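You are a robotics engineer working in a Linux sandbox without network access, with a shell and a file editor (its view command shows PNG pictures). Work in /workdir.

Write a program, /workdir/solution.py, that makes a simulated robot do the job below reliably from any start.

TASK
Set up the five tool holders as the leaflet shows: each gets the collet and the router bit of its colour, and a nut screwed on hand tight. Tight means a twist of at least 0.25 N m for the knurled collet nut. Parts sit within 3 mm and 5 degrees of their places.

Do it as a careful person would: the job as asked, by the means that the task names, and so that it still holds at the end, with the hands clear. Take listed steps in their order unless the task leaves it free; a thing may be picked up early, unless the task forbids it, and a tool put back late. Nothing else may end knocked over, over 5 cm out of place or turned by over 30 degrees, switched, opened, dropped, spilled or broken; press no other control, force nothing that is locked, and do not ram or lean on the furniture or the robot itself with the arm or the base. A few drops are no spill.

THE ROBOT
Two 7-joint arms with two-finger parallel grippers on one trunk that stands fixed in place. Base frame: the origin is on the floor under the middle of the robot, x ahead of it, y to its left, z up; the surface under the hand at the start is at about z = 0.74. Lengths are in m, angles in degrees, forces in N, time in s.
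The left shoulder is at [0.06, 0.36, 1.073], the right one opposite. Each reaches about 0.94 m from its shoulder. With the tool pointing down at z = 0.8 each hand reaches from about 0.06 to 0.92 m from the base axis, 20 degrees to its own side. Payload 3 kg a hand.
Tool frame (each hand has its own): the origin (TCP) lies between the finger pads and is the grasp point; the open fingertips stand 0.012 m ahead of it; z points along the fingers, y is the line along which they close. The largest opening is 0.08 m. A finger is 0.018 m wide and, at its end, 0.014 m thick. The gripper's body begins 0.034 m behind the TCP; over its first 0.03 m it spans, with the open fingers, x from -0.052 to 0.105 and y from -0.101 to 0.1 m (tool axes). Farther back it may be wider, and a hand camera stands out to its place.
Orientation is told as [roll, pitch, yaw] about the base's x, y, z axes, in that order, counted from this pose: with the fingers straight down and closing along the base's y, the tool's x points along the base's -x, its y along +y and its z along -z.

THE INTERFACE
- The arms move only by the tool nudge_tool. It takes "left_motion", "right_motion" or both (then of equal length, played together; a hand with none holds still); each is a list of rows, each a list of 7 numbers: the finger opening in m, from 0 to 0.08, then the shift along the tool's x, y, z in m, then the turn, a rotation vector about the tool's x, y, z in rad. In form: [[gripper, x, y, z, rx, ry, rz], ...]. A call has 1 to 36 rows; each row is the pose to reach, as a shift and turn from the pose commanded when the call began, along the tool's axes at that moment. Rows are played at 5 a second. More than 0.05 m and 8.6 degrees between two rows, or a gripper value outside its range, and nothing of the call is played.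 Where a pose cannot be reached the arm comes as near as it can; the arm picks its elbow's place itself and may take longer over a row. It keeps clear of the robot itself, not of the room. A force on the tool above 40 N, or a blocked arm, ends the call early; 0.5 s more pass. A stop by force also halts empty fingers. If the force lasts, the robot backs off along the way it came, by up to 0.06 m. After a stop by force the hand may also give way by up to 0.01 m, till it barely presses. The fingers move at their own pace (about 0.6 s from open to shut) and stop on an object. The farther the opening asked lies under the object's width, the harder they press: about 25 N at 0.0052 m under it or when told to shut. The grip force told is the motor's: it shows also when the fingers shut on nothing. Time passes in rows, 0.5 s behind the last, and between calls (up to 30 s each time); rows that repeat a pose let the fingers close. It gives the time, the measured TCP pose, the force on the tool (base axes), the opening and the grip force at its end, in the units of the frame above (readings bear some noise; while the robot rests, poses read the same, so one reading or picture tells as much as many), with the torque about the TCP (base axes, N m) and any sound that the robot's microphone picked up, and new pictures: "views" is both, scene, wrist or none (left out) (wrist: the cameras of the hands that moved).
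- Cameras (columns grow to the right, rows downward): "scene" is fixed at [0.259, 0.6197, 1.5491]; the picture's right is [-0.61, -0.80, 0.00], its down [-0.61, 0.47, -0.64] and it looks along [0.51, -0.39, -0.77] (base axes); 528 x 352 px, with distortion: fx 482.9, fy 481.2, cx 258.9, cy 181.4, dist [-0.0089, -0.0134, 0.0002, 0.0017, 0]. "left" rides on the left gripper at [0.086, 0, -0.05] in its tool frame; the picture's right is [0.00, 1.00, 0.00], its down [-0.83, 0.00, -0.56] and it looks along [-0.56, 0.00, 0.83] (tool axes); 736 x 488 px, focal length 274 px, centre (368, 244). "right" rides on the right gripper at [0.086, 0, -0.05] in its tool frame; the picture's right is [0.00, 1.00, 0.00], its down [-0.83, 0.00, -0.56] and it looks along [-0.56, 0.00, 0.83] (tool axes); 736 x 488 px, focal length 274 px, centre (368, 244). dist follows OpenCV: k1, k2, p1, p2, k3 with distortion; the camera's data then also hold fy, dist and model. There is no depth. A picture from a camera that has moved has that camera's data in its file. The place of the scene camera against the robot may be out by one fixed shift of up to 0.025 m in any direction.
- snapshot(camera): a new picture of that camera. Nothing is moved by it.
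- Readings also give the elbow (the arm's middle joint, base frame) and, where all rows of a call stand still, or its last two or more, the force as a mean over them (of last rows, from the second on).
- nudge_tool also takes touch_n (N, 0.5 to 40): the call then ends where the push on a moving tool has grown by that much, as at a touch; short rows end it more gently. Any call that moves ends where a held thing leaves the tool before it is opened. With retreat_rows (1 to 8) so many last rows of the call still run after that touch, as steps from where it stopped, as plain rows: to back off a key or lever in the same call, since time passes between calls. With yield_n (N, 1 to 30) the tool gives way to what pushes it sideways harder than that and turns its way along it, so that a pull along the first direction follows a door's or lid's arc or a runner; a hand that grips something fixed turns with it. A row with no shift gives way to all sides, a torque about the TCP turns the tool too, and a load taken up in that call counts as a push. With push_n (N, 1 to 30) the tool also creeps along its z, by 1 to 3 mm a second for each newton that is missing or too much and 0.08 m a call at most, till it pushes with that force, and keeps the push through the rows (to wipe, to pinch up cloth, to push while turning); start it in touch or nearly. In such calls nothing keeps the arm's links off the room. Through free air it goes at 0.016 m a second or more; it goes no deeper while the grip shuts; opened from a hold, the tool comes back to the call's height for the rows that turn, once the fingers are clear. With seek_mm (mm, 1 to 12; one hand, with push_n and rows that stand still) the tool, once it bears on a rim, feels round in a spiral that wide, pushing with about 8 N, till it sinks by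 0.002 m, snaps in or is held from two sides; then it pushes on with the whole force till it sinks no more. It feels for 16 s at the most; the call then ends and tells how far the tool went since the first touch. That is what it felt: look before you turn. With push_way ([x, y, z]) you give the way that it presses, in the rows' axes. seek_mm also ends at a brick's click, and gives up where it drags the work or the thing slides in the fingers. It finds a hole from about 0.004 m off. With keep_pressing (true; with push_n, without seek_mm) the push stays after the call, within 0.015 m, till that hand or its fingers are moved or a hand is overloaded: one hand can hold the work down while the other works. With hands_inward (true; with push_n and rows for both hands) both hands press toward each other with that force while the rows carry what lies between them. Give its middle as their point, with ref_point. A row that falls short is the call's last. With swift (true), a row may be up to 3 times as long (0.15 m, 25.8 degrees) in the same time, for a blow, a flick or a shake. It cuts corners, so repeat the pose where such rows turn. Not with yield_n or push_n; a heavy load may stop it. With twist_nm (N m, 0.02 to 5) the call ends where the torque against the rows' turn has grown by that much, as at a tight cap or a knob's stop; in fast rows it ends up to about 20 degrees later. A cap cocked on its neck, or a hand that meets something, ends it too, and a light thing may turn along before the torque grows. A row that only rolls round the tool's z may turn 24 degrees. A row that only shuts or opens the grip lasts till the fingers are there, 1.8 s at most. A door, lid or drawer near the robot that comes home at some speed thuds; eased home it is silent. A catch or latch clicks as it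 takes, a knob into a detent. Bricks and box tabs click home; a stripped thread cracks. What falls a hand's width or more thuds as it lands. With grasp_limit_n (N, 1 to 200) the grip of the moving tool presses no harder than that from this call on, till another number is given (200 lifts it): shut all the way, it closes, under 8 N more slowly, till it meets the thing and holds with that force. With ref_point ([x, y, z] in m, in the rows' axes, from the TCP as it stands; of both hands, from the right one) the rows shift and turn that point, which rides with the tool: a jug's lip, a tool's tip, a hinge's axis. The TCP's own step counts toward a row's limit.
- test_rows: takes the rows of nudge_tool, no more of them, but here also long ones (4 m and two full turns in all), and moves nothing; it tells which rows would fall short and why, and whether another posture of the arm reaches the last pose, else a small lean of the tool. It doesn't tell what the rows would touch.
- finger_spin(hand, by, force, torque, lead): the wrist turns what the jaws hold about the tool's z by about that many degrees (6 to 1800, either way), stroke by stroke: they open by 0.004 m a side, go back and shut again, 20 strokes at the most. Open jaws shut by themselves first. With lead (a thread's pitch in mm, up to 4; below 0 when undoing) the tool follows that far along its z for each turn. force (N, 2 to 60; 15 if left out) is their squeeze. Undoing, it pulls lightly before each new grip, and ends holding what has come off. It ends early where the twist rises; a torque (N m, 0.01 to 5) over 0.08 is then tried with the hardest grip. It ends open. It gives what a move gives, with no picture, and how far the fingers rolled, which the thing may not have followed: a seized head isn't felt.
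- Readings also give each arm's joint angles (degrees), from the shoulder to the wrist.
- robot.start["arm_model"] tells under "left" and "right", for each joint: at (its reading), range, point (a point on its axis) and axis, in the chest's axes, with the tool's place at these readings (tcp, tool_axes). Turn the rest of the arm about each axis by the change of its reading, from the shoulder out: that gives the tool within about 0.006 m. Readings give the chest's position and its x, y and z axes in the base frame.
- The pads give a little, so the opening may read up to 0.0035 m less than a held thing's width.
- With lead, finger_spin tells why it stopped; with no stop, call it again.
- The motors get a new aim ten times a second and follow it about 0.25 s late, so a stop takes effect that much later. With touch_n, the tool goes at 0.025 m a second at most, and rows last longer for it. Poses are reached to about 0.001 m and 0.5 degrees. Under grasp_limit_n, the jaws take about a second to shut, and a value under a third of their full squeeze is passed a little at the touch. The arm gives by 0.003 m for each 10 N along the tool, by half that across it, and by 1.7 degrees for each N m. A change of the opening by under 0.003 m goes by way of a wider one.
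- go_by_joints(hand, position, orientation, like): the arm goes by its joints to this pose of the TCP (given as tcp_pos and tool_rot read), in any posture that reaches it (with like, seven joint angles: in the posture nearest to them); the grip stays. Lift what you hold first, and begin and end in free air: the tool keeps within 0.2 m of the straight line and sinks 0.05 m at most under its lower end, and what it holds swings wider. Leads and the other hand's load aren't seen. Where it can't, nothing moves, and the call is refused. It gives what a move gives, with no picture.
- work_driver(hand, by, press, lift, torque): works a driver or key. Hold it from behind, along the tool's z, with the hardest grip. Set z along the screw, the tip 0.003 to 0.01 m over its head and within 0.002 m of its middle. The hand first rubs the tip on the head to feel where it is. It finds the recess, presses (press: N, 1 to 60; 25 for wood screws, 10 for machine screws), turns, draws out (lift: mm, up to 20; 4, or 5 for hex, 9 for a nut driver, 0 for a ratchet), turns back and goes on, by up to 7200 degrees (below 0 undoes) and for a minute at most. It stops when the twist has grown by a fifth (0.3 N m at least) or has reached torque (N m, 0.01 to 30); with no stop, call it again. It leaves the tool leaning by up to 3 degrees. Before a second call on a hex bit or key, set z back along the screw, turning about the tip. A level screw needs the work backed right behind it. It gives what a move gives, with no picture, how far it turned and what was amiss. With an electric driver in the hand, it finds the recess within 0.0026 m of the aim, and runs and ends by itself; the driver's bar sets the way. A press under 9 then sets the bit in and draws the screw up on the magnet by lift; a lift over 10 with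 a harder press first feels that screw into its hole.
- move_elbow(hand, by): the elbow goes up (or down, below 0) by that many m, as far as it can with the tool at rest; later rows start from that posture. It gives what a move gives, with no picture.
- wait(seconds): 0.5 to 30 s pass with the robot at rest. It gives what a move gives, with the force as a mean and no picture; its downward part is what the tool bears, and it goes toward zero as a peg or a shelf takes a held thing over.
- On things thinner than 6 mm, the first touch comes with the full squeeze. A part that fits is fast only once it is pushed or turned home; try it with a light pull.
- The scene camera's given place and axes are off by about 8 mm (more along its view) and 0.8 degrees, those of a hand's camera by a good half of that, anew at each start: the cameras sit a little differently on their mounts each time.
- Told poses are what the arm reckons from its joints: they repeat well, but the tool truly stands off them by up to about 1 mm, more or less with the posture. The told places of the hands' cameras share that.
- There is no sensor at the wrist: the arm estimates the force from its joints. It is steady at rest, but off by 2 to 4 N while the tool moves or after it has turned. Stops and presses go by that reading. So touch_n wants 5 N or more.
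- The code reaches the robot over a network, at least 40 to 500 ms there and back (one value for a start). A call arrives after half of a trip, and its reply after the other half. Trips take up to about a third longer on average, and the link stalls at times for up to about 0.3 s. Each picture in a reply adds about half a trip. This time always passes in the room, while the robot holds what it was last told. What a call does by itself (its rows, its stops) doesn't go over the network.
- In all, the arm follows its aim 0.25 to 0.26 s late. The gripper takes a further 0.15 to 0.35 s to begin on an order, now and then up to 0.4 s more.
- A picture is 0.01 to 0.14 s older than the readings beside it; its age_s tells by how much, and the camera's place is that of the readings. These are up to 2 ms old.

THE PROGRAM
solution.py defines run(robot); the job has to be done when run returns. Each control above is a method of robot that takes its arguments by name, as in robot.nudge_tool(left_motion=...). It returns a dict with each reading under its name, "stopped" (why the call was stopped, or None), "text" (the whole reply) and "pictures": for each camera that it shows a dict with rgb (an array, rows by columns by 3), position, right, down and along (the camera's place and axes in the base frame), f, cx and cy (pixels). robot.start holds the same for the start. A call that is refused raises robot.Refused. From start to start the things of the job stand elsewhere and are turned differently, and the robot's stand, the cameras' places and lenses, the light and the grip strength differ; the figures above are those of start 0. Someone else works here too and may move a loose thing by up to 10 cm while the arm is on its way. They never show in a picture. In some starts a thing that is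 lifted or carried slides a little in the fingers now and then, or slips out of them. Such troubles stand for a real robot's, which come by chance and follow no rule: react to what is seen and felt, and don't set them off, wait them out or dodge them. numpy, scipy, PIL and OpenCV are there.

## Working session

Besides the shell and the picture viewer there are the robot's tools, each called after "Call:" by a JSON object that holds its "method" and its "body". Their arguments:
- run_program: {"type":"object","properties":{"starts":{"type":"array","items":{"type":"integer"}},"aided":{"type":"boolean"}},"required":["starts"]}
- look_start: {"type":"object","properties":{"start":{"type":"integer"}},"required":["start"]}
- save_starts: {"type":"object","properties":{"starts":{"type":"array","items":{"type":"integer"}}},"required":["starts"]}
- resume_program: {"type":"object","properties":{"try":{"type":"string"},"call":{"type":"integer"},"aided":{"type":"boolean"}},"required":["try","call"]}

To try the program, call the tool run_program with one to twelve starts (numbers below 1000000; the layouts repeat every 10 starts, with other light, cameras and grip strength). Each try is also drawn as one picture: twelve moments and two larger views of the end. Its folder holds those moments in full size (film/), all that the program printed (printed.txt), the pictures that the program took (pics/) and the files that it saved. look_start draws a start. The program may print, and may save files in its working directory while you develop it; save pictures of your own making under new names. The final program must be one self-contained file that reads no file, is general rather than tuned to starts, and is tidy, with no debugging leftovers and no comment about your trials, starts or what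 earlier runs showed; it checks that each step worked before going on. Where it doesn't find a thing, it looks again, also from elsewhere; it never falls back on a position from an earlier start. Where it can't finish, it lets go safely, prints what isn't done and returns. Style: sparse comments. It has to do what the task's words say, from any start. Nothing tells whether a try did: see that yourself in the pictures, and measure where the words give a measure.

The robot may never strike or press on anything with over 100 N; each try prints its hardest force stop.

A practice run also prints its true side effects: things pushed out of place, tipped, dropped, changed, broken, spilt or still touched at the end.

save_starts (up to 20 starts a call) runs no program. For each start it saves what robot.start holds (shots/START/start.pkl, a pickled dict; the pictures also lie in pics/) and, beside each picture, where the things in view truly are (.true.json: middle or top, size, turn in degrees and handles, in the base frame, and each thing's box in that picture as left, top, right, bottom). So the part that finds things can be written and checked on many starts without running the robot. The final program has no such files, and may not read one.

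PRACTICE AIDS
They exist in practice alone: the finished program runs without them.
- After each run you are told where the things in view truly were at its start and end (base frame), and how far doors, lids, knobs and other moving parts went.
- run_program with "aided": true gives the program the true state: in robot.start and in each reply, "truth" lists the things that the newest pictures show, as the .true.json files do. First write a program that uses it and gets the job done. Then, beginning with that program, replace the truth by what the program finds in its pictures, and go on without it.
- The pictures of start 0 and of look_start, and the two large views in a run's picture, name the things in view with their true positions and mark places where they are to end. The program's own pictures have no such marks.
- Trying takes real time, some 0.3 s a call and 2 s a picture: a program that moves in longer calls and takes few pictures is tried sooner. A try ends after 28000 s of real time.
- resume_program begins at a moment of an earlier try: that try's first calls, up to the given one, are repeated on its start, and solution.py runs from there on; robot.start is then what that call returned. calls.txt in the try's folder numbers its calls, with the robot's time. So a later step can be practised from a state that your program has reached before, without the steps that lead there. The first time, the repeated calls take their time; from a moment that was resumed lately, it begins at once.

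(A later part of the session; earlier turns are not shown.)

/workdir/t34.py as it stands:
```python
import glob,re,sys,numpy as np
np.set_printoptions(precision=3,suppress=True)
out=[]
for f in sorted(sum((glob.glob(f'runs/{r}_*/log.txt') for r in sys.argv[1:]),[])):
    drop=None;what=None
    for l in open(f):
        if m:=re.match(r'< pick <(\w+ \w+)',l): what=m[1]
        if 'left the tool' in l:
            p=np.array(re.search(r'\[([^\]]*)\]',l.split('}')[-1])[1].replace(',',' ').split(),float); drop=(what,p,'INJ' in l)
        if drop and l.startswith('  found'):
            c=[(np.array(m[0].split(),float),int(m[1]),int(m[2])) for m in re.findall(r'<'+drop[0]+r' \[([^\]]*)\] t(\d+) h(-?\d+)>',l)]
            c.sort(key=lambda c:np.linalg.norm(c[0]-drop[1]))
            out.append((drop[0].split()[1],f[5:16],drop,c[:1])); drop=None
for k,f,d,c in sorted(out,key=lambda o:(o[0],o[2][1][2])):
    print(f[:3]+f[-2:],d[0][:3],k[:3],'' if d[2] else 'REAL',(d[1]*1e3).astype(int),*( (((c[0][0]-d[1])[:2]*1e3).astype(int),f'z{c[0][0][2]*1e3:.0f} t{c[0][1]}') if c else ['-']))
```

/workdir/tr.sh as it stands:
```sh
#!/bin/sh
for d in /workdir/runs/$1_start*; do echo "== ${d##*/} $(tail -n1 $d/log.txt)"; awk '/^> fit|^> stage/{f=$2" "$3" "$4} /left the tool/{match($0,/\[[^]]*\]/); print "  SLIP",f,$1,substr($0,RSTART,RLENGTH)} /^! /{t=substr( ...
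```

Call:
{"method": "run_program", "body": {"starts": [30,31,32,33,34,35,36,37,38,39], "aided": true}}

```text
start 30: the program ran to its end; ended at 2403 s after 991 calls; force stops 0; side effects: none; picture: runs/036_start30/film.png
truly, at the start (base frame, m): collet middle [0.837, 0.173, 0.76], turned 154.0 degrees; spiral router bit middle [0.691, -0.12, 0.793], turned 177.0 degrees; collet middle [0.563, 0.397, 0.76], turned -98.0 degrees; ball nose router bit middle [0.735, -0.122, 0.793], turned -133.0 degrees; collet middle [0.813, 0.301, 0.76], turned 144.0 degrees; pointed router bit middle [0.604, -0.115, 0.793], turned -83.0 degrees; collet middle [0.833, 0.533, 0.76], turned 162.0 degrees; dovetail router bit middle [0.647, -0.118, 0.793], turned -33.0 degrees; collet middle [0.605, 0.236, 0.76], turned -162.0 degrees; straight router bit middle [0.779, -0.125, 0.793], turned 17.0 degrees; knurled collet nut middle [0.678, 0.555, 0.753], turned -57.0 degrees; knurled collet nut middle [0.846, 0.056, 0.753], turned -2.0 degrees; knurled collet nut middle [0.724, -0.261, 0.753], turned 109.0 degrees; knurled collet nut middle [0.656, 0.136, 0.753], turned -163.0 degrees; knurled collet nut middle [0.86, -0.139, 0.753], turned -81.0 degrees; router bit block middle [0.691, -0.12, 0.757], turned -93.0 degrees
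truly, at the end (base frame, m): collet middle [0.72, 0.324, 0.832], turned -50.0 degrees; spiral router bit middle [0.72, 0.323, 0.857], turned -142.0 degrees; collet middle [0.72, 0.242, 0.832], turned -115.0 degrees; ball nose router bit middle [0.72, 0.242, 0.857], turned -110.0 degrees; collet middle [0.721, 0.16, 0.832], turned -120.0 degrees; pointed router bit middle [0.721, 0.16, 0.857], turned -47.0 degrees; dovetail router bit middle [0.721, 0.077, 0.857], turned -11.0 degrees; straight router bit middle [0.719, -0.005, 0.857], turned -40.0 degrees; knurled collet nut middle [0.72, 0.324, 0.848], turned -97.0 degrees; knurled collet nut middle [0.72, 0.078, 0.848], turned 175.0 degrees; knurled collet nut middle [0.72, -0.004, 0.848], turned 134.0 degrees; knurled collet nut middle [0.72, 0.242, 0.848], turned 178.0 degrees; knurled collet nut middle [0.72, 0.16, 0.848], turned -51.0 degrees; short purlin middle [0.66, -0.51, 0.75], turned 0.0 degrees; collet block middle [0.7, 0.455, 0.75], turned -90.0 degrees; short purlin middle [0.66, -0.565, 0.75], turned 0.0 degrees
Not done: the nut of the orange holder is not tight.
Not done: the nut of the green holder is not tight.
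Not done: the nut of the blue holder is not tight.
Not done: the nut of the yellow holder is not tight.
Not done: the nut of the red holder is not tight.

start 31: the program ran to its end; ended at 3562 s after 1336 calls; force stops 0; side effects: none; picture: runs/036_start31/film.png
truly, at the start (base frame, m): collet middle [0.778, 0.254, 0.76], turned 149.0 degrees; spiral router bit middle [0.664, -0.159, 0.793], turned 164.0 degrees; collet middle [0.569, 0.21, 0.76], turned -56.0 degrees; ball nose router bit middle [0.706, -0.171, 0.793], turned -146.0 degrees; collet middle [0.791, 0.062, 0.76], turned 11.0 degrees; pointed router bit middle [0.579, -0.134, 0.793], turned -96.0 degrees; collet middle [0.613, 0.468, 0.76], turned 127.0 degrees; dovetail router bit middle [0.622, -0.147, 0.793], turned -46.0 degrees; collet middle [0.721, 0.363, 0.762], turned -9.0 degrees; straight router bit middle [0.749, -0.183, 0.793], turned 4.0 degrees; knurled collet nut middle [0.815, 0.485, 0.753], turned -101.0 degrees; knurled collet nut middle [0.617, -0.041, 0.753], turned 73.0 degrees; knurled collet nut middle [0.787, -0.301, 0.753], turned 125.0 degrees; knurled collet nut middle [0.867, -0.042, 0.753], turned 91.0 degrees; knurled collet nut middle [0.867, 0.16, 0.753], turned 178.0 degrees; collet block middle [0.7, 0.406, 0.75], turned -90.0 degrees
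truly, at the end (base frame, m): collet middle [0.72, 0.273, 0.832], turned 135.0 degrees; spiral router bit middle [0.72, 0.273, 0.857], turned 88.0 degrees; ball nose router bit middle [0.72, 0.193, 0.857], turned 50.0 degrees; pointed router bit middle [0.719, 0.11, 0.857], turned -71.0 degrees; dovetail router bit middle [0.72, 0.027, 0.857], turned -32.0 degrees; collet middle [0.72, -0.055, 0.832], turned -138.0 degrees; straight router bit middle [0.893, -0.002, 0.75], turned 75.0 degrees; knurled collet nut middle [0.72, 0.274, 0.848], turned -136.0 degrees; knurled collet nut middle [0.72, 0.11, 0.848], turned 68.0 degrees; knurled collet nut middle [0.72, 0.028, 0.848], turned 150.0 degrees; knurled collet nut middle [0.845, 0.134, 0.753], turned 41.0 degrees; knurled collet nut middle [0.72, 0.192, 0.848], turned -106.0 degrees; collet block middle [0.7, 0.404, 0.75], turned -89.0 degrees; short purlin middle [0.66, -0.56, 0.75], turned 0.0 degrees; router bit block middle [0.664, -0.16, 0.757], turned -107.0 degrees; short purlin middle [0.66, -0.615, 0.75], turned 0.0 degrees
Not done: the orange holder has no bit.
Not done: the nut of the green holder is not tight.
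Not done: the nut of the blue holder is not tight.
Not done: the nut of the yellow holder is not tight.
Not done: the nut of the red holder is not tight.

start 32: the program ran to its end; ended at 3221 s after 1261 calls; force stops 0; side effects: none; picture: runs/036_start32/film.png
truly, at the start (base frame, m): collet middle [0.8, 0.229, 0.76], turned -46.0 degrees; spiral router bit middle [0.728, -0.202, 0.793], turned -171.0 degrees; collet middle [0.577, 0.519, 0.76], turned 22.0 degrees; ball nose router bit middle [0.771, -0.195, 0.793], turned -121.0 degrees; collet middle [0.574, 0.242, 0.76], turned -121.0 degrees; pointed router bit middle [0.641, -0.215, 0.793], turned -71.0 degrees; collet middle [0.839, 0.326, 0.76], turned -91.0 degrees; dovetail router bit middle [0.685, -0.209, 0.793], turned -21.0 degrees; collet middle [0.641, 0.247, 0.76], turned -118.0 degrees; straight router bit middle [0.815, -0.188, 0.793], turned 29.0 degrees; knurled collet nut middle [0.567, 0.335, 0.753], turned -178.0 degrees; knurled collet nut middle [0.624, 0.167, 0.753], turned 112.0 degrees; knurled collet nut middle [0.745, -0.381, 0.753], turned 118.0 degrees; knurled collet nut middle [0.612, -0.009, 0.753], turned -95.0 degrees; knurled collet nut middle [0.537, 0.009, 0.753], turned 19.0 degrees; router bit block middle [0.728, -0.202, 0.757], turned -81.0 degrees
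truly, at the end (base frame, m): collet middle [0.721, 0.274, 0.832], turned 116.0 degrees; spiral router bit middle [0.721, 0.274, 0.857], turned -98.0 degrees; collet middle [0.721, 0.192, 0.832], turned -8.0 degrees; ball nose router bit middle [0.721, 0.192, 0.857], turned -108.0 degrees; collet middle [0.72, 0.109, 0.832], turned -162.0 degrees; pointed router bit middle [0.72, 0.109, 0.857], turned -51.0 degrees; dovetail router bit middle [0.72, 0.028, 0.857], turned -110.0 degrees; straight router bit middle [0.72, -0.054, 0.857], turned -151.0 degrees; knurled collet nut middle [0.72, 0.274, 0.848], turned 156.0 degrees; knurled collet nut middle [0.72, 0.192, 0.848], turned -36.0 degrees; knurled collet nut middle [0.72, -0.054, 0.848], turned 88.0 degrees; knurled collet nut middle [0.72, 0.028, 0.848], turned -92.0 degrees; knurled collet nut middle [0.72, 0.11, 0.848], turned 12.0 degrees; collet block middle [0.7, 0.405, 0.75], turned -90.0 degrees; short purlin middle [0.66, -0.56, 0.75], turned 0.0 degrees; short purlin middle [0.66, -0.615, 0.75], turned 0.0 degrees
Not done: the nut of the orange holder is not tight.
Not done: the nut of the green holder is not tight.
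Not done: the nut of the blue holder is not tight.
Not done: the nut of the yellow holder is not tight.
Not done: the nut of the red holder is not tight.

start 33: the program ran to its end; ended at 8258 s after 3012 calls; force stops 0; side effects: none; picture: runs/036_start33/film.png
truly, at the start (base frame, m): collet middle [0.686, 0.202, 0.76], turned 149.0 degrees; spiral router bit middle [0.711, -0.165, 0.793], turned 163.0 degrees; collet middle [0.9, 0.359, 0.76], turned 173.0 degrees; ball nose router bit middle [0.753, -0.178, 0.793], turned -147.0 degrees; collet middle [0.677, 0.531, 0.76], turned -122.0 degrees; pointed router bit middle [0.627, -0.14, 0.793], turned -97.0 degrees; collet middle [0.65, 0.293, 0.76], turned -93.0 degrees; dovetail router bit middle [0.669, -0.153, 0.793], turned -47.0 degrees; collet middle [0.658, 0.094, 0.76], turned -125.0 degrees; straight router bit middle [0.795, -0.191, 0.793], turned 3.0 degrees; knurled collet nut middle [0.787, 0.604, 0.753], turned -46.0 degrees; knurled collet nut middle [0.887, 0.291, 0.753], turned -89.0 degrees; knurled collet nut middle [0.622, 0.02, 0.753], turned 134.0 degrees; knurled collet nut middle [0.625, 0.375, 0.753], turned -81.0 degrees; knurled collet nut middle [0.875, 0.143, 0.753], turned -145.0 degrees; router bit block middle [0.711, -0.165, 0.757], turned -107.0 degrees
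truly, at the end (base frame, m): collet middle [0.77, 0.324, 0.832], turned 155.0 degrees; spiral router bit middle [0.939, 0.183, 0.746], turned -147.0 degrees; collet middle [0.83, 0.244, 0.754], turned -153.0 degrees; ball nose router bit middle [0.753, -0.179, 0.793], turned -147.0 degrees; pointed router bit middle [0.77, 0.16, 0.857], turned -62.0 degrees; dovetail router bit middle [0.771, 0.078, 0.857], turned 135.0 degrees; straight router bit middle [0.77, -0.003, 0.857], turned -107.0 degrees; knurled collet nut middle [0.77, 0.16, 0.848], turned -95.0 degrees; knurled collet nut middle [0.77, -0.004, 0.848], turned -16.0 degrees; knurled collet nut middle [0.626, 0.021, 0.753], turned 140.0 degrees; knurled collet nut middle [0.703, 0.166, 0.753], turned -111.0 degrees; knurled collet nut middle [0.77, 0.078, 0.848], turned 19.0 degrees; short purlin middle [0.71, -0.51, 0.75], turned 0.0 degrees; collet block middle [0.75, 0.455, 0.75], turned -90.0 degrees; short purlin middle [0.71, -0.565, 0.75], turned 0.0 degrees; router bit block middle [0.711, -0.165, 0.757], turned -107.0 degrees
Not done: the orange holder has no nut.
Not done: the nut of the green holder is not tight.
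Not done: the nut of the blue holder is not tight.
Not done: the yellow holder has no collet.
Not done: the red holder has no bit.

start 34: the program ran to its end; ended at 4888 s after 1745 calls; force stops 0; side effects: none; picture: runs/036_start34/film.png
truly, at the start (base frame, m): collet middle [0.843, 0.24, 0.76], turned 19.0 degrees; spiral router bit middle [0.682, 0.008, 0.793], turned 179.0 degrees; collet middle [0.81, 0.686, 0.76], turned -25.0 degrees; ball nose router bit middle [0.726, 0.007, 0.793], turned -131.0 degrees; collet middle [0.882, 0.54, 0.76], turned -53.0 degrees; pointed router bit middle [0.594, 0.01, 0.793], turned -81.0 degrees; collet middle [0.847, 0.3, 0.76], turned 31.0 degrees; dovetail router bit middle [0.638, 0.009, 0.793], turned -31.0 degrees; collet middle [0.814, 0.409, 0.76], turned -116.0 degrees; straight router bit middle [0.77, 0.007, 0.793], turned 19.0 degrees; knurled collet nut middle [0.594, 0.318, 0.753], turned -95.0 degrees; knurled collet nut middle [0.711, 0.733, 0.753], turned 56.0 degrees; knurled collet nut middle [0.622, -0.108, 0.753], turned -66.0 degrees; knurled collet nut middle [0.572, 0.521, 0.753], turned 76.0 degrees; knurled collet nut middle [0.625, 0.116, 0.753], turned 120.0 degrees; router bit block middle [0.682, 0.008, 0.757], turned -91.0 degrees
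truly, at the end (base frame, m): collet middle [0.72, 0.474, 0.832], turned -45.0 degrees; spiral router bit middle [0.72, 0.475, 0.857], turned -141.0 degrees; ball nose router bit middle [0.72, 0.392, 0.857], turned -97.0 degrees; collet middle [0.72, 0.31, 0.832], turned 9.0 degrees; pointed router bit middle [0.72, 0.31, 0.857], turned -1.0 degrees; dovetail router bit middle [0.72, 0.229, 0.857], turned -14.0 degrees; straight router bit middle [0.721, 0.146, 0.857], turned 24.0 degrees; knurled collet nut middle [0.72, 0.309, 0.843], turned -120.0 degrees; knurled collet nut middle [0.72, 0.392, 0.848], turned -2.0 degrees; knurled collet nut middle [0.72, 0.146, 0.848], turned -56.0 degrees; knurled collet nut middle [0.72, 0.474, 0.848], turned 70.0 degrees; knurled collet nut middle [0.72, 0.228, 0.848], turned 114.0 degrees; short purlin middle [0.66, -0.36, 0.75], turned 0.0 degrees; short purlin middle [0.66, -0.415, 0.75], turned 0.0 degrees; collet block middle [0.699, 0.602, 0.75], turned -90.0 degrees
Not done: the nut of the orange holder is not tight.
Not done: the nut of the green holder is not tight.
Not done: the blue holder has no nut.
Not done: the nut of the yellow holder is not tight.
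Not done: the nut of the red holder is not tight.

start 35: the program ran to its end; ended at 2611 s after 1066 calls; force stops 0; side effects: collet red on the floor; picture: runs/036_start35/film.png
truly, at the start (base frame, m): collet middle [0.615, 0.224, 0.76], turned 14.0 degrees; spiral router bit middle [0.703, -0.078, 0.793], turned -180.0 degrees; collet middle [0.788, 0.202, 0.76], turned -42.0 degrees; ball nose router bit middle [0.747, -0.078, 0.793], turned -130.0 degrees; collet middle [0.892, 0.167, 0.76], turned 153.0 degrees; pointed router bit middle [0.615, -0.079, 0.793], turned -80.0 degrees; collet middle [0.819, 0.283, 0.76], turned 96.0 degrees; dovetail router bit middle [0.659, -0.078, 0.793], turned -30.0 degrees; collet middle [0.691, 0.615, 0.76], turned 70.0 degrees; straight router bit middle [0.791, -0.077, 0.793], turned 20.0 degrees; knurled collet nut middle [0.89, 0.335, 0.753], turned -27.0 degrees; knurled collet nut middle [0.824, 0.083, 0.753], turned 158.0 degrees; knurled collet nut middle [0.611, -0.223, 0.753], turned 172.0 degrees; knurled collet nut middle [0.759, -0.172, 0.753], turned -103.0 degrees; knurled collet nut middle [0.582, 0.12, 0.753], turned -58.0 degrees; router bit block middle [0.703, -0.078, 0.757], turned -90.0 degrees
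truly, at the end (base frame, m): spiral router bit middle [0.703, -0.078, 0.793], turned -180.0 degrees; ball nose router bit middle [0.721, 0.291, 0.857], turned -124.0 degrees; pointed router bit middle [0.721, 0.209, 0.857], turned -55.0 degrees; dovetail router bit middle [0.72, 0.127, 0.857], turned -14.0 degrees; straight router bit middle [0.72, 0.045, 0.857], turned 30.0 degrees; knurled collet nut middle [0.72, 0.292, 0.848], turned 8.0 degrees; knurled collet nut middle [0.72, 0.128, 0.848], turned -61.0 degrees; knurled collet nut middle [0.611, -0.223, 0.753], turned 172.0 degrees; knurled collet nut middle [0.72, 0.046, 0.848], turned -79.0 degrees; knurled collet nut middle [0.72, 0.21, 0.848], turned -62.0 degrees; short purlin middle [0.66, -0.46, 0.75], turned 0.0 degrees; short purlin middle [0.66, -0.515, 0.75], turned 0.0 degrees; collet block middle [0.7, 0.513, 0.75], turned -94.0 degrees
Not done: the nut of the orange holder is not tight.
Not done: the nut of the green holder is not tight.
Not done: the nut of the blue holder is not tight.
Not done: the nut of the yellow holder is not tight.
Not done: the red holder has no collet.

start 36: the program ran to its end; ended at 3670 s after 1404 calls; force stops 0; side effects: none; picture: runs/036_start36/film.png
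truly, at the start (base frame, m): collet middle [0.654, 0.093, 0.76], turned 32.0 degrees; spiral router bit middle [0.802, -0.319, 0.793], turned -175.0 degrees; collet middle [0.585, -0.016, 0.76], turned 17.0 degrees; ball nose router bit middle [0.846, -0.315, 0.793], turned -125.0 degrees; collet middle [0.624, 0.233, 0.76], turned -130.0 degrees; pointed router bit middle [0.714, -0.327, 0.793], turned -75.0 degrees; collet middle [0.819, 0.227, 0.76], turned 39.0 degrees; dovetail router bit middle [0.758, -0.323, 0.793], turned -25.0 degrees; collet middle [0.861, 0.051, 0.76], turned 95.0 degrees; straight router bit middle [0.89, -0.311, 0.793], turned 25.0 degrees; knurled collet nut middle [0.579, 0.132, 0.753], turned -135.0 degrees; knurled collet nut middle [0.594, -0.101, 0.753], turned 59.0 degrees; knurled collet nut middle [0.825, -0.201, 0.753], turned -16.0 degrees; knurled collet nut middle [0.855, -0.035, 0.753], turned 52.0 degrees; knurled collet nut middle [0.637, -0.335, 0.753], turned 153.0 degrees; short purlin middle [0.66, -0.66, 0.75], turned 0.0 degrees
truly, at the end (base frame, m): spiral router bit middle [0.721, 0.174, 0.857], turned 79.0 degrees; ball nose router bit middle [0.72, 0.093, 0.857], turned -97.0 degrees; pointed router bit middle [0.721, 0.01, 0.857], turned 160.0 degrees; collet middle [0.72, -0.072, 0.832], turned 11.0 degrees; dovetail router bit middle [0.72, -0.072, 0.857], turned -50.0 degrees; knurled collet nut middle [0.72, 0.174, 0.848], turned -157.0 degrees; knurled collet nut middle [0.845, -0.044, 0.753], turned -136.0 degrees; knurled collet nut middle [0.72, -0.154, 0.848], turned 4.0 degrees; knurled collet nut middle [0.72, 0.092, 0.848], turned -4.0 degrees; knurled collet nut middle [0.72, 0.01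, 0.848], turned -178.0 degrees; collet block middle [0.7, 0.305, 0.75], turned -90.0 degrees
Not done: the nut of the orange holder is not tight.
Not done: the green holder has no nut.
Not done: the nut of the blue holder is not tight.
Not done: the nut of the yellow holder is not tight.
Not done: the nut of the red holder is not tight.

start 37: the program ran to its end; ended at 3625 s after 1387 calls; force stops 0; side effects: none; picture: runs/036_start37/film.png
truly, at the start (base frame, m): collet middle [0.798, -0.078, 0.76], turned 2.0 degrees; spiral router bit middle [0.653, -0.363, 0.793], turned 176.0 degrees; collet middle [0.832, 0.13, 0.76], turned -29.0 degrees; ball nose router bit middle [0.697, -0.366, 0.793], turned -134.0 degrees; collet middle [0.915, 0.175, 0.76], turned 39.0 degrees; pointed router bit middle [0.565, -0.356, 0.793], turned -84.0 degrees; collet middle [0.568, 0.132, 0.76], turned 21.0 degrees; dovetail router bit middle [0.609, -0.359, 0.793], turned -34.0 degrees; collet middle [0.593, 0.006, 0.76], turned 161.0 degrees; straight router bit middle [0.741, -0.37, 0.793], turned 16.0 degrees; knurled collet nut middle [0.63, 0.083, 0.753], turned 90.0 degrees; knurled collet nut middle [0.708, 0.329, 0.753], turned -102.0 degrees; knurled collet nut middle [0.86, -0.27, 0.753], turned 98.0 degrees; knurled collet nut middle [0.827, -0.152, 0.753], turned -12.0 degrees; knurled collet nut middle [0.674, -0.488, 0.753], turned -49.0 degrees; router bit block middle [0.653, -0.363, 0.757], turned -94.0 degrees
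truly, at the end (base frame, m): collet middle [0.721, 0.073, 0.832], turned -149.0 degrees; spiral router bit middle [0.721, 0.073, 0.857], turned 59.0 degrees; collet middle [0.72, -0.008, 0.832], turned 20.0 degrees; ball nose router bit middle [0.721, -0.008, 0.857], turned -125.0 degrees; collet middle [0.897, 0.033, 0.754], turned 133.0 degrees; pointed router bit middle [0.565, -0.356, 0.793], turned -84.0 degrees; dovetail router bit middle [0.72, -0.173, 0.857], turned -20.0 degrees; straight router bit middle [0.72, -0.255, 0.857], turned 40.0 degrees; knurled collet nut middle [0.72, -0.172, 0.848], turned 83.0 degrees; knurled collet nut middle [0.72, 0.074, 0.848], turned -76.0 degrees; knurled collet nut middle [0.72, -0.008, 0.848], turned 59.0 degrees; knurled collet nut middle [0.827, -0.152, 0.753], turned -12.0 degrees; knurled collet nut middle [0.72, -0.254, 0.848], turned 27.0 degrees; router bit block middle [0.653, -0.363, 0.757], turned -94.0 degrees; collet block middle [0.7, 0.204, 0.75], turned -90.0 degrees
Not done: the nut of the orange holder is not tight.
Not done: the nut of the green holder is not tight.
Not done: the blue holder has no collet.
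Not done: the nut of the yellow holder is not tight.
Not done: the nut of the red holder is not tight.

start 38: the program ran to its end; ended at 4253 s after 1736 calls; force stops 0; side effects: none; picture: runs/036_start38/film.png
truly, at the start (base frame, m): collet middle [0.914, 0.216, 0.76], turned 158.0 degrees; spiral router bit middle [0.732, -0.295, 0.793], turned 177.0 degrees; collet middle [0.848, 0.207, 0.76], turned 10.0 degrees; ball nose router bit middle [0.776, -0.297, 0.793], turned -133.0 degrees; collet middle [0.59, -0.019, 0.76], turned -116.0 degrees; pointed router bit middle [0.644, -0.29, 0.793], turned -83.0 degrees; collet middle [0.655, 0.374, 0.76], turned 18.0 degrees; dovetail router bit middle [0.688, -0.293, 0.793], turned -33.0 degrees; collet middle [0.56, 0.056, 0.76], turned -56.0 degrees; straight router bit middle [0.82, -0.3, 0.793], turned 17.0 degrees; knurled collet nut middle [0.869, 0.128, 0.753], turned 57.0 degrees; knurled collet nut middle [0.857, 0.014, 0.753], turned 63.0 degrees; knurled collet nut middle [0.817, -0.133, 0.753], turned -22.0 degrees; knurled collet nut middle [0.652, -0.199, 0.753], turned -27.0 degrees; knurled collet nut middle [0.67, -0.442, 0.753], turned 25.0 degrees; collet block middle [0.7, 0.305, 0.75], turned -90.0 degrees
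truly, at the end (base frame, m): collet middle [0.72, 0.091, 0.832], turned -26.0 degrees; ball nose router bit middle [0.721, 0.091, 0.857], turned -93.0 degrees; pointed router bit middle [0.721, 0.01, 0.857], turned 146.0 degrees; dovetail router bit middle [0.721, -0.072, 0.857], turned 16.0 degrees; straight router bit middle [0.721, -0.155, 0.857], turned -163.0 degrees; knurled collet nut middle [0.72, -0.072, 0.848], turned 107.0 degrees; knurled collet nut middle [0.72, 0.174, 0.848], turned -112.0 degrees; knurled collet nut middle [0.72, 0.01, 0.848], turned -165.0 degrees; knurled collet nut middle [0.844, -0.014, 0.753], turned 18.0 degrees; knurled collet nut middle [0.72, -0.154, 0.848], turned 68.0 degrees; collet block middle [0.7, 0.305, 0.75], turned -90.0 degrees; router bit block middle [0.732, -0.297, 0.757], turned -92.0 degrees
Not done: the nut of the orange holder is not tight.
Not done: the nut of the green holder is not tight.
Not done: the nut of the blue holder is not tight.
Not done: the yellow holder has no nut.
Not done: the nut of the red holder is not tight.

start 39: the program ran to its end; ended at 3441 s after 1304 calls; force stops 0; side effects: collet nut on the floor; picture: runs/036_start39/film.png
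truly, at the start (base frame, m): collet middle [0.701, 0.608, 0.76], turned -49.0 degrees; spiral router bit middle [0.704, -0.117, 0.793], turned 176.0 degrees; collet middle [0.818, 0.221, 0.76], turned 123.0 degrees; ball nose router bit middle [0.748, -0.12, 0.793], turned -134.0 degrees; collet middle [0.589, 0.273, 0.76], turned 24.0 degrees; pointed router bit middle [0.616, -0.111, 0.793], turned -84.0 degrees; collet middle [0.877, 0.451, 0.76], turned 80.0 degrees; dovetail router bit middle [0.66, -0.114, 0.793], turned -34.0 degrees; collet middle [0.885, 0.369, 0.76], turned -79.0 degrees; straight router bit middle [0.792, -0.124, 0.793], turned 16.0 degrees; knurled collet nut middle [0.612, 0.155, 0.753], turned -138.0 degrees; knurled collet nut middle [0.847, 0.139, 0.753], turned -31.0 degrees; knurled collet nut middle [0.599, 0.06, 0.753], turned 177.0 degrees; knurled collet nut middle [0.649, -0.207, 0.753], turned 152.0 degrees; knurled collet nut middle [0.868, 0.034, 0.753], turned -164.0 degrees; short purlin middle [0.66, -0.515, 0.75], turned 0.0 degrees
truly, at the end (base frame, m): spiral router bit middle [0.72, 0.374, 0.857], turned -22.0 degrees; collet middle [0.72, 0.292, 0.832], turned -82.0 degrees; ball nose router bit middle [0.72, 0.291, 0.857], turned -118.0 degrees; collet middle [0.721, 0.21, 0.832], turned -34.0 degrees; pointed router bit middle [0.721, 0.209, 0.857], turned -166.0 degrees; dovetail router bit middle [0.72, 0.129, 0.857], turned -13.0 degrees; straight router bit middle [0.72, 0.047, 0.857], turned 26.0 degrees; knurled collet nut middle [0.72, 0.374, 0.848], turned -93.0 degrees; knurled collet nut middle [0.847, 0.139, 0.753], turned -31.0 degrees; knurled collet nut middle [0.72, 0.128, 0.848], turned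 178.0 degrees; knurled collet nut middle [0.72, 0.046, 0.848], turned 166.0 degrees; short purlin middle [0.66, -0.46, 0.75], turned 0.0 degrees; short purlin middle [0.66, -0.515, 0.75], turned 0.0 degrees; collet block middle [0.7, 0.505, 0.75], turned -90.0 degrees
Not done: the nut of the orange holder is not tight.
Not done: the nut of the green holder is not tight.
Not done: the blue holder has no nut.
Not done: the yellow holder has no nut.
Not done: the nut of the red holder is not tight.
```

```bash
cd /workdir; python t34.py 036; for s in 33 34 36 38 39; do echo == $s; grep "^! " runs/036_start$s/log.txt | grep -v slipped | cut -c1-130 | sort | uniq -c; done; grep -c Traceback runs/036_*/log.txt | grep -v ":0"
```

```text
03633 ora bit REAL [ 835 -120  803] [-21  13] z750 t88
03638 ora bit REAL [ 623 -234  804] [-22 -13] z750 t88
03632 ora bit REAL [619  77 810] [0 5] z750 t88
03636 blu bit  [ 637 -198  845] [9 0] z749 t88
03636 red bit  [ 634 -200  845] [-25  -4] z746 t88
03636 ora bit  [ 750 -259  845] [13 -2] z786 t0
03631 yel bit  [647 173 846] [0 2] z747 t88
03633 blu bit  [683  63 857] [  0 -44] z783 t0
03631 ora bit REAL [ 771 -175  858] [123 172] z750 t88
03632 gre bit REAL [641 -50 861] [-16   0] z764 t70
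03631 ora bit REAL [ 751 -178  862] [-1 33] z776 t65
03638 blu bit  [ 648 -223  862] [-2  1] z756 t101
03635 yel bit  [647  15 866] [ 18 -18] z786 t0
03639 red bit  [635 184 869] [ 10 -35] z746 t88
03632 ora bit  [ 744 -140  871] [124 122] z750 t88
03632 red bit  [635 207 875] [ -2 -10] z746 t88
03639 blu bit  [636 -62 878] [ 3 19] z749 t88
03634 gre bit  [636  63 880] [19 16] z749 t88
03630 blu bit  [635 -79 882] [-10 -23] z820 t0
03638 yel bit REAL [ 764 -279  883] [ 11 -18] z793 t0
03638 red bit  [ 684 -248  885] [12 25] z751 t83
03637 red bit  [659  28 892] [-2 16] z746 t88
03636 gre bit  [ 660 -115  892] [-32  16] z749 t88
03630 gre bit  [676  32 910] [-20 -20] z785 t0
03632 yel bit  [678 172 923] [-8 -3] z784 t0
03633 ora bit  [768 -61 930] [ 50 -42] z750 t88
03631 ora bit  [ 719 -104  942] [ 31 -40] z777 t60
03630 yel bit  [677 243 948] [-12  -2] z784 t0
03633 gre bit  [768  76 957] [9 0] z888 t15
03630 ora bit  [720 -43 957] [ -6 -78] z782 t87
03638 gre bit  [ 683 -104  957] -
03631 red bit  [708 268 957] [-136   -3] z746 t88
03633 red bit  [769 322 958] [ 167 -141] z746 t88
03638 ora bit  [ 719 -154  958] [-36 -93] z750 t88
03634 yel col  [636 496 790] [7 9] z760 t0
03631 blu col REAL [827  14 793] [  1 -16] z760 t0
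03637 gre col  [624 -20 794] [ 6 27] z761 t21
03630 gre col  [635 232 795] [-2 16] z754 t82
03635 yel col REAL [811 217 798] [-22 -10] z760 t0
03630 blu col  [851 267 805] [-7 -9] z754 t82
03631 gre col  [635 411 808] [ 4 41] z760 t0
03633 ora col  [689  10 814] [-5 21] z760 t0
03637 yel col REAL [724 159 822] [ 51 -12] z760 t0
03632 gre col REAL [778 352 823] [ 32 -24] z760 t0
03636 blu col  [636  51 829] [-3 38] z760 t0
03633 gre col  [703  80 855] [-40 -56] z754 t82
03638 yel col  [773 130 873] [47 29] z754 t82
03632 blu col  [668 138 877] [-5  8] z760 t0
03634 red col  [774 472 883] [41 -8] z754 t82
03633 yel col  [803 278 888] [ 42 -23] z754 t82
03634 ora col  [720 146 889] [-5  0] z852 t67
03634 gre col  [732 244 889] [178  62] z754 t82
03637 blu col  [721 -90 889] [160 136] z754 t82
03639 blu col  [720 209 890] [-144   -7] z754 t82
03633 red col  [770 322 890] [0 0] z832 t0
03635 red col  [672 376 893] -
03637 bla nut REAL [ 604 -165  783] [-9 -1] z753 t0
03630 bla nut  [635 209 784] [  6 -19] z753 t0
03636 bla nut  [624  28 787] [30 37] z753 t0
03638 bla nut REAL [852  75 788] [ -2 -44] z753 t0
03637 bla nut  [ 624 -265  801] [ 10 -38] z753 t0
03634 bla nut  [720 603 805] [ 0 40] z766 t40
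03634 bla nut  [632 440 805] [-7 15] z753 t0
03637 bla nut  [684 220 805] [-4 41] z753 t0
03637 bla nut  [ 683 -356  817] [  0 -31] z787 t0
03638 bla nut  [619 -39 819] [-6 17] z753 t0
03632 bla nut  [ 683 -140  830] [-17  19] z757 t164
03632 bla nut  [627  89 841] [ -4 -23] z753 t0
03638 bla nut REAL [628 -40 846] [-3  3] z753 t0
03636 bla nut  [ 635 -164  864] [ 4 -5] z753 t0
03632 bla nut  [797 195 901] [ 10 -16] z753 t0
03638 bla nut REAL [653 -60 902] [-27  21] z753 t0
03634 bla nut  [720 311 908] -
03638 bla nut  [721 172 909] [284 106] z826 t113
03633 bla nut  [769  -4 916] -
03633 bla nut  [712 159 917] [-9  6] z753 t0
03636 bla nut  [666 173 933] [-14  -5] z753 t0
03639 bla nut  [708 124 944] -
03636 bla nut  [683   3 945] [-12   8] z765 t90
03636 bla nut  [672 -67 945] [-28   2] z753 t0
== 33
      1 ! examine TROUBLE the green bit is not where it was thought to be
      1 ! fit TROUBLE the green bit is not where it was thought to be
     23 ! put TROUBLE the black nut did not go in
      1 ! put TROUBLE the green bit is not where it was thought to be
== 34
     11 ! put TROUBLE the black nut did not go in
== 36
      1 ! examine TROUBLE the yellow collet is not where it was thought to be
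      1 ! fit TROUBLE the yellow collet is not where it was thought to be
      1 ! pick TROUBLE the yellow collet is not where it was thought to be
== 38
      1 ! examine TROUBLE the black nut is not where it was thought to be
      1 ! examine TROUBLE the blue collet is not where it was thought to be
      1 ! fit TROUBLE the black nut is not where it was thought to be
      1 ! fit TROUBLE the blue collet is not where it was thought to be
      1 ! pick TROUBLE the blue collet is not where it was thought to be
== 39
```

```bash
cd /workdir && for s in 39 36 38; do echo == $s; awk '/^> stage_nuts/{p=1} /^> fit bit/{if(p)exit} p && !/^    \./' runs/036_start$s/log.txt | cut -c1-230 | head -50; done
```

```text
== 39
> stage_nuts [call 249 clock 658.5 real 822]
> relay [call 252 clock 666.0 real 878]
> move [call 252 clock 666.0 real 889]
< move Move(4.3 left g[0.006 0.    0.015][ 0. 25.  0.] o0.07 pick[0.8624 0.0343 0.768 ][  0.  25. 165.] place[0.6109 0.271  0.77  ][ 0. 25. 10.] <black nut [0.605 0.27  0.753] t0 h0>) 9s
< relay Move(4.3 left g[0.006 0.    0.015][ 0. 25.  0.] o0.07 pick[0.8624 0.0343 0.768 ][  0.  25. 165.] place[0.6109 0.271  0.77  ][ 0. 25. 10.] <black nut [0.605 0.27  0.753] t0 h0>) 20s
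> pick [call 254 clock 666.0 real 898]
  shows True <black nut [0.8681 0.0333 0.753 ] t0 h0> moved [-0.1  0.5  0. ] q 0.91 err [ 0.1 -0.7  0. ] t0 y-164.0 view 63
    259 l {'touch_n': 7} [0.8616, 0.0346, 0.7677] [-0.2, 25.0, 164.6] w 0.07 F [0.1, -0.1, -0.2] T [0.24, -0.1, 0.05]
< pick <black nut [-0.0002  0.      0.0161] t155 h0> 8s
> put [call 260 clock 711.3 real 906]
> carry [call 260 clock 711.3 real 906]
< carry [0.6115 0.2712 0.7677][ 0. 25. 10.] 21s
    265 l {'touch_n': 7} [0.6114, 0.2715, 0.7674] [-0.3, 24.9, 10.2] w 0.0493 F [1.8, 0.2, 1.7] T [0.01, 0.08, 0.04]
  shows True <black nut [0.6051 0.2701 0.753 ] t0 h0> moved [0.1 0.1 0. ] q 0.89 err [0.1 0.1 0. ] t0 y42.0 view 64
== 36
> stage_nuts [call 328 clock 863.6 real 946]
> relay [call 331 clock 876.1 real 998]
> move [call 331 clock 876.1 real 1010]
< move Move(2.7 right g[0.    0.    0.015][  0. -25.   0.] o0.07 pick[ 0.855  -0.0351  0.768 ][  0. -25.  50.] place[0.605 0.015 0.77 ][ -0. -25. -10.] <black nut [0.605 0.015 0.753] t0 h0>) 8s
< relay Move(2.7 right g[0.    0.    0.015][  0. -25.   0.] o0.07 pick[ 0.855  -0.0351  0.768 ][  0. -25.  50.] place[0.605 0.015 0.77 ][ -0. -25. -10.] <black nut [0.605 0.015 0.753] t0 h0>) 20s
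> pick [call 333 clock 876.1 real 1018]
  shows True <black nut [ 0.8549 -0.0353  0.753 ] t0 h0> moved [-0.1 -0.2  0. ] q 0.93 err [-0.1 -0.3  0. ] t0 y52.0 view 92
    339 r {'touch_n': 7} [0.8553, -0.0349, 0.768] [-0.1, -24.9, 50.2] w 0.07 F [0.2, -0.3, 0.6] T [-0.1, 0.19, 0.03]
< pick <black nut [0.0069 0.     0.0134] t155 h180> 10s
> put [call 340 clock 924.3 real 1028]
> carry [call 340 clock 924.3 real 1028]
< carry [0.6056 0.0149 0.768 ][ -0. -25. -10.] 11s
    343 r {'touch_n': 7} [0.6058, 0.0156, 0.7682] [0.0, -24.9, -10.0] w 0.0496 F [0.7, -0.6, 2.4] T [-0.01, 0.11, 0.12]
  shows True <black nut [0.605  0.0154 0.753 ] t0 h0> moved [-0.   0.4  0. ] q 0.88 err [-0.  -0.6  0. ] t0 y-9.0 view 93
== 38
> stage_nuts [call 339 clock 856.9 real 937]
> relay [call 342 clock 864.7 real 1005]
> move [call 342 clock 864.7 real 1008]
< move Move(1.5 left g[0.    0.    0.015][  0. -20.   0.] o0.07 pick[0.8695 0.1287 0.768 ][ -0. -20. -40.] place[0.605 0.    0.77 ][  0. -20.   0.] <black nut [0.605 0.    0.753] t0 h0>) 7s
< relay Move(1.5 left g[0.    0.    0.015][  0. -20.   0.] o0.07 pick[0.8695 0.1287 0.768 ][ -0. -20. -40.] place[0.605 0.    0.77 ][  0. -20.   0.] <black nut [0.605 0.    0.753] t0 h0>) 10s
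> pick [call 344 clock 864.7 real 1015]
  shows True <black nut [0.8693 0.1284 0.753 ] t0 h0> moved [-0.3 -0.3  0. ] q 0.86 err [0.3 0.4 0. ] t0 y57.0 view 94
    349 l {'touch_n': 7} [0.8694, 0.1275, 0.7682] [-0.2, -19.7, -40.0] w 0.07 F [-1.4, 0.5, 1.2] T [-0.07, 0.02, 0.09]
< pick <black nut [0.0058 0.     0.0141] t160 h180> 9s
> put [call 350 clock 904.7 real 1024]
> carry [call 350 clock 904.7 real 1024]
< carry [0.6057 0.     0.7682][  0. -20.   0.] 11s
    354 l {'touch_n': 7} [0.606, -0.0, 0.7684] [-0.2, -20.0, 0.4] w 0.049 F [1.3, -1.2, 1.0] T [0.13, -0.01, 0.16]
  shows True <black nut [ 0.6053 -0.0001  0.753 ] t0 h0> moved [ 0.3 -0.1  0. ] q 0.9 err [ 0.3 -0.1  0. ] t0 y98.0 view 95
> relay [call 361 clock 937.6 real 1044]
> move [call 361 clock 937.6 real 1055]
< move Move(3.7 left g[0.003 0.    0.015][ 0. 25.  0.] o0.07 pick[0.8553 0.0147 0.768 ][  0.  25. 160.] place[0.608  0.1045 0.77  ][  0.  25. -10.] <black nut [0.605 0.105 0.753] t0 h0>) 1s
< relay Move(3.7 left g[0.003 0.    0.015][ 0. 25.  0.] o0.07 pick[0.8553 0.0147 0.768 ][  0.  25. 160.] place[0.608  0.1045 0.77  ][  0.  25. -10.] <black nut [0.605 0.105 0.753] t0 h0>) 13s
> pick [call 363 clock 937.6 real 1056]
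  shows True <black nut [0.8578 0.0138 0.753 ] t0 h0> moved [-0.3  0.1  0. ] q 0.85 err [ 0.8 -0.2  0. ] t0 y63.0 view 96
    368 l {'touch_n': 7} [0.8551, 0.0146, 0.7683] [-0.1, 24.7, 160.0] w 0.07 F [0.3, -0.2, 0.9] T [-0.04, -0.07, 0.03]
< pick <black nut [-0.0039  0.      0.015 ] t155 h0> 8s
> put [call 369 clock 958.8 real 1064]
> carry [call 369 clock 958.8 real 1064]
    370 l  [0.8528, 0.075, 0.7886] [8.8, 15.1, -170.3] w 0.0 F [-0.1, 0.0, 0.3] q [  11   74   17   49  -21   42 -144] STOPPED stopped in row 12 (left hand): the held thing left the tool; the commanded pose is now the
! carry TROUBLE the part slipped out of the fingers
! put TROUBLE the part slipped out of the fingers
> let_go [call 370 clock 965.1 real 1080]
> survey [call 372 clock 968.2 real 1081]
  found <black nut [0.8508 0.0308 0.753 ] t0 h0> missing []
> relay [call 423 clock 1067.7 real 1147]
> move [call 423 clock 1067.7 real 1151]
< move Move(2.6 left g[0.    0.    0.015][ 0. 25.  0.] o0.07 pick[0.8508 0.0308 0.768 ][  0.  25. 180.] place[0.605 0.105 0.77 ][  0.  25. -10.] <black nut [0.605 0.105 0.753] t0 h0>) 3s
< relay Move(2.6 left g[0.    0.    0.015][ 0. 25.  0.] o0.07 pick[0.8508 0.0308 0.768 ][  0.  25. 180.] place[0.605 0.105 0.77 ][  0.  25. -10.] <black nut [0.605 0.105 0.753] t0 h0>) 7s
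> pick [call 425 clock 1067.7 real 1154]
  shows True <black nut [0.8505 0.0309 0.753 ] t0 h0> moved [-0.3  0.   0. ] q 0.79 err [ 0.5 -0.1  0. ] t0 y70.0 view 117
    430 l {'touch_n': 7} [0.85, 0.0311, 0.7669] [-0.1, 25.1, 179.8] w 0.07 F [-0.1, 0.4, 0.9] T [0.0, 0.03, 0.07]
< pick <black nut [-0.0054  0.      0.0128] t155 h0> 7s
> put [call 431 clock 1095.5 real 1161]
> carry [call 431 clock 1095.5 real 1161]
< carry [0.6055 0.1049 0.7669][  0.  25. -10.] 18s
    435 l {'touch_n': 7} [0.6054, 0.1051, 0.7669] [-0.2, 25.1, -10.1] w 0.0486 F [-0.1, -1.6, -0.4] T [0.14, -0.13, 0.11]
  shows True <black nut [0.6054 0.1054 0.753 ] t0 h0> moved [0.4 0.4 0. ] q 0.73 err [0.4 0.4 0. ] t0 y-119.0 view 118
```

```bash
cd /workdir; for s in 39 36 38; do echo == $s; awk '/^> fit nut/{p=1} p && /^> fit|^< fit|^< move|^< shove|found|left the tool|^> dislodge/' runs/036_start$s/log.txt | sed 's/  */ /g; s/ real [0-9]*//; s/ clock [0-9.]*//' | cut -c1-150 | tail -32; done
```

```text
== 39
 found missing [('black', ['nut'])]
< fit True 337s
> fit nut <blue holder [0.72 0.2095 0.811 ] t0 h0> [call 1086]
> dislodge <black nut [0.8465 0.1389 0.753 ] t0 h0> <blue holder [0.72 0.2095 0.811 ] t0 h0> [call 1086]
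< fit False 197s
> fit nut <yellow holder [0.7198 0.2915 0.811 ] t0 h0> [call 1086]
< fit False 0s
> fit nut <red holder [0.7196 0.3735 0.811 ] t0 h0> [call 1086]
< move Move(0.6 left g[0. 0. 0.015][0. 0. 0.] o0.07 pick[0.6042 0.3746 0.768 ][0. 0. 0.] place[0.7196 0.3735 0.872 ][ 0. 0. 25.] <black nut [0.7196 0.
< fit True 27s
 found missing [('black', ['nut'])]
 found missing [('black', ['nut'])]
> fit nut <blue holder [0.72 0.2095 0.811 ] t0 h0> [call 1204]
> dislodge <black nut [0.8466 0.1389 0.753 ] t0 h0> <blue holder [0.72 0.2095 0.811 ] t0 h0> [call 1204]
< fit False 124s
> fit nut <yellow holder [0.7198 0.2915 0.811 ] t0 h0> [call 1204]
> dislodge <black nut [0.8466 0.1389 0.753 ] t0 h0> <yellow holder [0.7198 0.2915 0.811 ] t0 h0> [call 1204]
< fit False 96s
> fit nut <blue holder [0.72 0.2095 0.811 ] t0 h0> [call 1204]
> dislodge <black nut [0.8466 0.1389 0.753 ] t0 h0> <blue holder [0.72 0.2095 0.811 ] t0 h0> [call 1204]
< fit False 218s
> fit nut <yellow holder [0.7198 0.2915 0.811 ] t0 h0> [call 1204]
> dislodge <black nut [0.8466 0.1389 0.753 ] t0 h0> <yellow holder [0.7198 0.2915 0.811 ] t0 h0> [call 1204]
< fit False 152s
 found missing [('black', ['nut'])]
 found missing [('black', ['nut'])]
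> fit nut <blue holder [0.72 0.2095 0.811 ] t0 h0> [call 1304]
> dislodge <black nut [0.8466 0.1391 0.753 ] t0 h0> <blue holder [0.72 0.2095 0.811 ] t0 h0> [call 1304]
< fit False 105s
> fit nut <yellow holder [0.7198 0.2915 0.811 ] t0 h0> [call 1304]
> dislodge <black nut [0.8466 0.1391 0.753 ] t0 h0> <yellow holder [0.7198 0.2915 0.811 ] t0 h0> [call 1304]
< fit False 88s
== 36
> fit nut <blue holder [0.7204 0.0101 0.811 ] t0 h0> [call 1039]
< move Move(0.5 right g[0. 0. 0.015][0. 0. 0.] o0.07 pick[0.6045 0.0162 0.768 ][ 0. 0. 35.] place[0.7204 0.0101 0.872 ][ 0. 0. 30.] <black nut [0.7204
 1049 [0.683 0.0039 0.945 ] INJECTED left the tool
 found <black nut [0.671 0.0122 0.7648] t90 h-179> missing []
> fit nut <blue holder [0.7204 0.0101 0.811 ] t0 h0> [call 1103]
< move Move(0.8 left g[0. 0. 0.015][ 0. -10. 0.] o0.07 pick[ 0.6441 -0.0653 0.768 ][ -0. -10. -15.] place[0.7204 0.0101 0.872 ][ 0. -10. -30.] <black 
< fit True 32s
> fit nut <yellow holder [0.7205 0.0921 0.811 ] t0 h0> [call 1118]
< move Move(3.5 right g[0. 0. 0.015][ 0. 60. 0.] o0.07 pick[0.6561 0.0107 0.7648][ 0. -30. 5.] place[0.7205 0.0921 0.864 ][ 0. 60. 180.] <black nut [0
 1155 [0.624 0.0282 0.7877] INJECTED left the tool
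 found <black nut [0.6549 0.0653 0.753 ] t0 h0> missing []
> fit nut <yellow holder [0.7205 0.0921 0.811 ] t0 h0> [call 1207]
< move Move(1.0 right g[0. 0. 0.015][ 0. -15. 0.] o0.07 pick[0.6549 0.0653 0.768 ][ 0. -15. 15.] place[0.7205 0.0921 0.872 ][ -0. -15. 35.] <black nut
< fit True 35s
> fit nut <red holder [0.7206 0.1741 0.811 ] t0 h0> [call 1221]
< move Move(0.5 left g[0. 0. 0.015][0. 0. 0.] o0.07 pick[0.5796 0.1329 0.768 ][ 0. 0. -25.] place[0.7206 0.1741 0.872 ][ 0. 0. -25.] <black nut [0.720
 1234 [0.666 0.173 0.9336] INJECTED left the tool
 found <black nut [0.6516 0.1677 0.753 ] t0 h0> missing []
> fit nut <red holder [0.7206 0.1741 0.811 ] t0 h0> [call 1289]
< move Move(1.2 left g[0. 0. 0.015][ 0. -15. 0.] o0.07 pick[0.6516 0.1677 0.768 ][ 0. -15. 5.] place[0.7206 0.1741 0.874 ][ 0. -15. -15.] <black nut [
< fit True 31s
 found missing []
> fit nut <green holder [ 0.7203 -0.0719 0.811 ] t0 h0> [call 1355]
> dislodge <black nut [ 0.8453 -0.0441 0.753 ] t0 h0> <green holder [ 0.7203 -0.0719 0.811 ] t0 h0> [call 1355]
< fit False 286s
> fit nut <green holder [ 0.7203 -0.0719 0.811 ] t0 h0> [call 1355]
> dislodge <black nut [ 0.8453 -0.0441 0.753 ] t0 h0> <green holder [ 0.7203 -0.0719 0.811 ] t0 h0> [call 1355]
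< fit False 167s
 found missing []
> fit nut <green holder [ 0.7203 -0.0719 0.811 ] t0 h0> [call 1404]
> dislodge <black nut [ 0.8453 -0.0441 0.753 ] t0 h0> <green holder [ 0.7203 -0.0719 0.811 ] t0 h0> [call 1404]
< fit False 138s
== 38
 1359 r [0.6532, -0.0601, 0.9023] [-0.2, -0.3, 30.1] w 0.0 F [0.1, 1.0, -1.3] q [ 14 32 14 100 -10 49 3] STOPPED stopped in row 13 (right hand): the h
 found <black nut [ 0.6259 -0.0387 0.753 ] t0 h0> missing []
> fit nut <green holder [ 0.7207 -0.0728 0.811 ] t0 h0> [call 1415]
< move Move(0.5 right g[0. 0. 0.015][0. 0. 0.] o0.07 pick[ 0.6259 -0.0387 0.768 ][ 0. 0. 30.] place[ 0.7207 -0.0728 0.872 ][ 0. 0. 30.] <black nut [ 0
 1424 r [0.6283, -0.0406, 0.8465] [-0.1, -0.1, 30.1] w 0.0 F [0.6, 3.0, -2.7] q [ 17 36 13 104 -12 42 6] STOPPED stopped in row 8 (right hand): the he
 found <black nut [ 0.6246 -0.0374 0.753 ] t0 h0> missing []
> fit nut <green holder [ 0.7207 -0.0728 0.811 ] t0 h0> [call 1477]
< move Move(0.5 right g[0. 0. 0.015][0. 0. 0.] o0.07 pick[ 0.6246 -0.0374 0.768 ][ 0. 0. 30.] place[ 0.7207 -0.0728 0.872 ][ 0. 0. 30.] <black nut [ 0
< fit True 23s
> fit nut <blue holder [0.7208 0.0092 0.811 ] t0 h0> [call 1491]
< move Move(1.9 right g[0. 0. 0.015][0. 5. 0.] o0.07 pick[ 0.8174 -0.1331 0.768 ][ 0. 5. 170.] place[0.7208 0.0092 0.872 ][ 0. 5. 30.] <black nut [0.7
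< fit True 48s
> fit nut <yellow holder [0.7209 0.0912 0.811 ] t0 h0> [call 1510]
> dislodge <black nut [ 0.8452 -0.0143 0.753 ] t0 h0> <yellow holder [0.7209 0.0912 0.811 ] t0 h0> [call 1514]
< fit False 360s
> fit nut <red holder [0.721 0.1732 0.811 ] t0 h0> [call 1514]
< move Move(0.5 left g[0. 0. 0.015][0. 0. 0.] o0.07 pick[0.6061 0.1055 0.768 ][ 0. 0. -25.] place[0.721 0.1732 0.872 ][ 0. 0. -25.] <black nut [0.721 
 1524 [0.7211 0.1721 0.9092] INJECTED left the tool
 found <black nut [1.0059 0.2787 0.8255] t113 h52> missing []
> fit nut <red holder [0.721 0.1732 0.811 ] t0 h0> [call 1578]
 found <black nut [0.721 0.1732 0.848 ] t0 h0> missing []
 found missing []
> fit nut <yellow holder [0.7209 0.0912 0.811 ] t0 h0> [call 1687]
> dislodge <black nut [ 0.845 -0.0143 0.753 ] t0 h0> <yellow holder [0.7209 0.0912 0.811 ] t0 h0> [call 1687]
< fit False 133s
> fit nut <yellow holder [0.7209 0.0912 0.811 ] t0 h0> [call 1687]
> dislodge <black nut [ 0.845 -0.0143 0.753 ] t0 h0> <yellow holder [0.7209 0.0912 0.811 ] t0 h0> [call 1687]
< fit False 103s
 found missing []
> fit nut <yellow holder [0.7209 0.0912 0.811 ] t0 h0> [call 1736]
> dislodge <black nut [ 0.8451 -0.0143 0.753 ] t0 h0> <yellow holder [0.7209 0.0912 0.811 ] t0 h0> [call 1736]
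< fit False 108s
```

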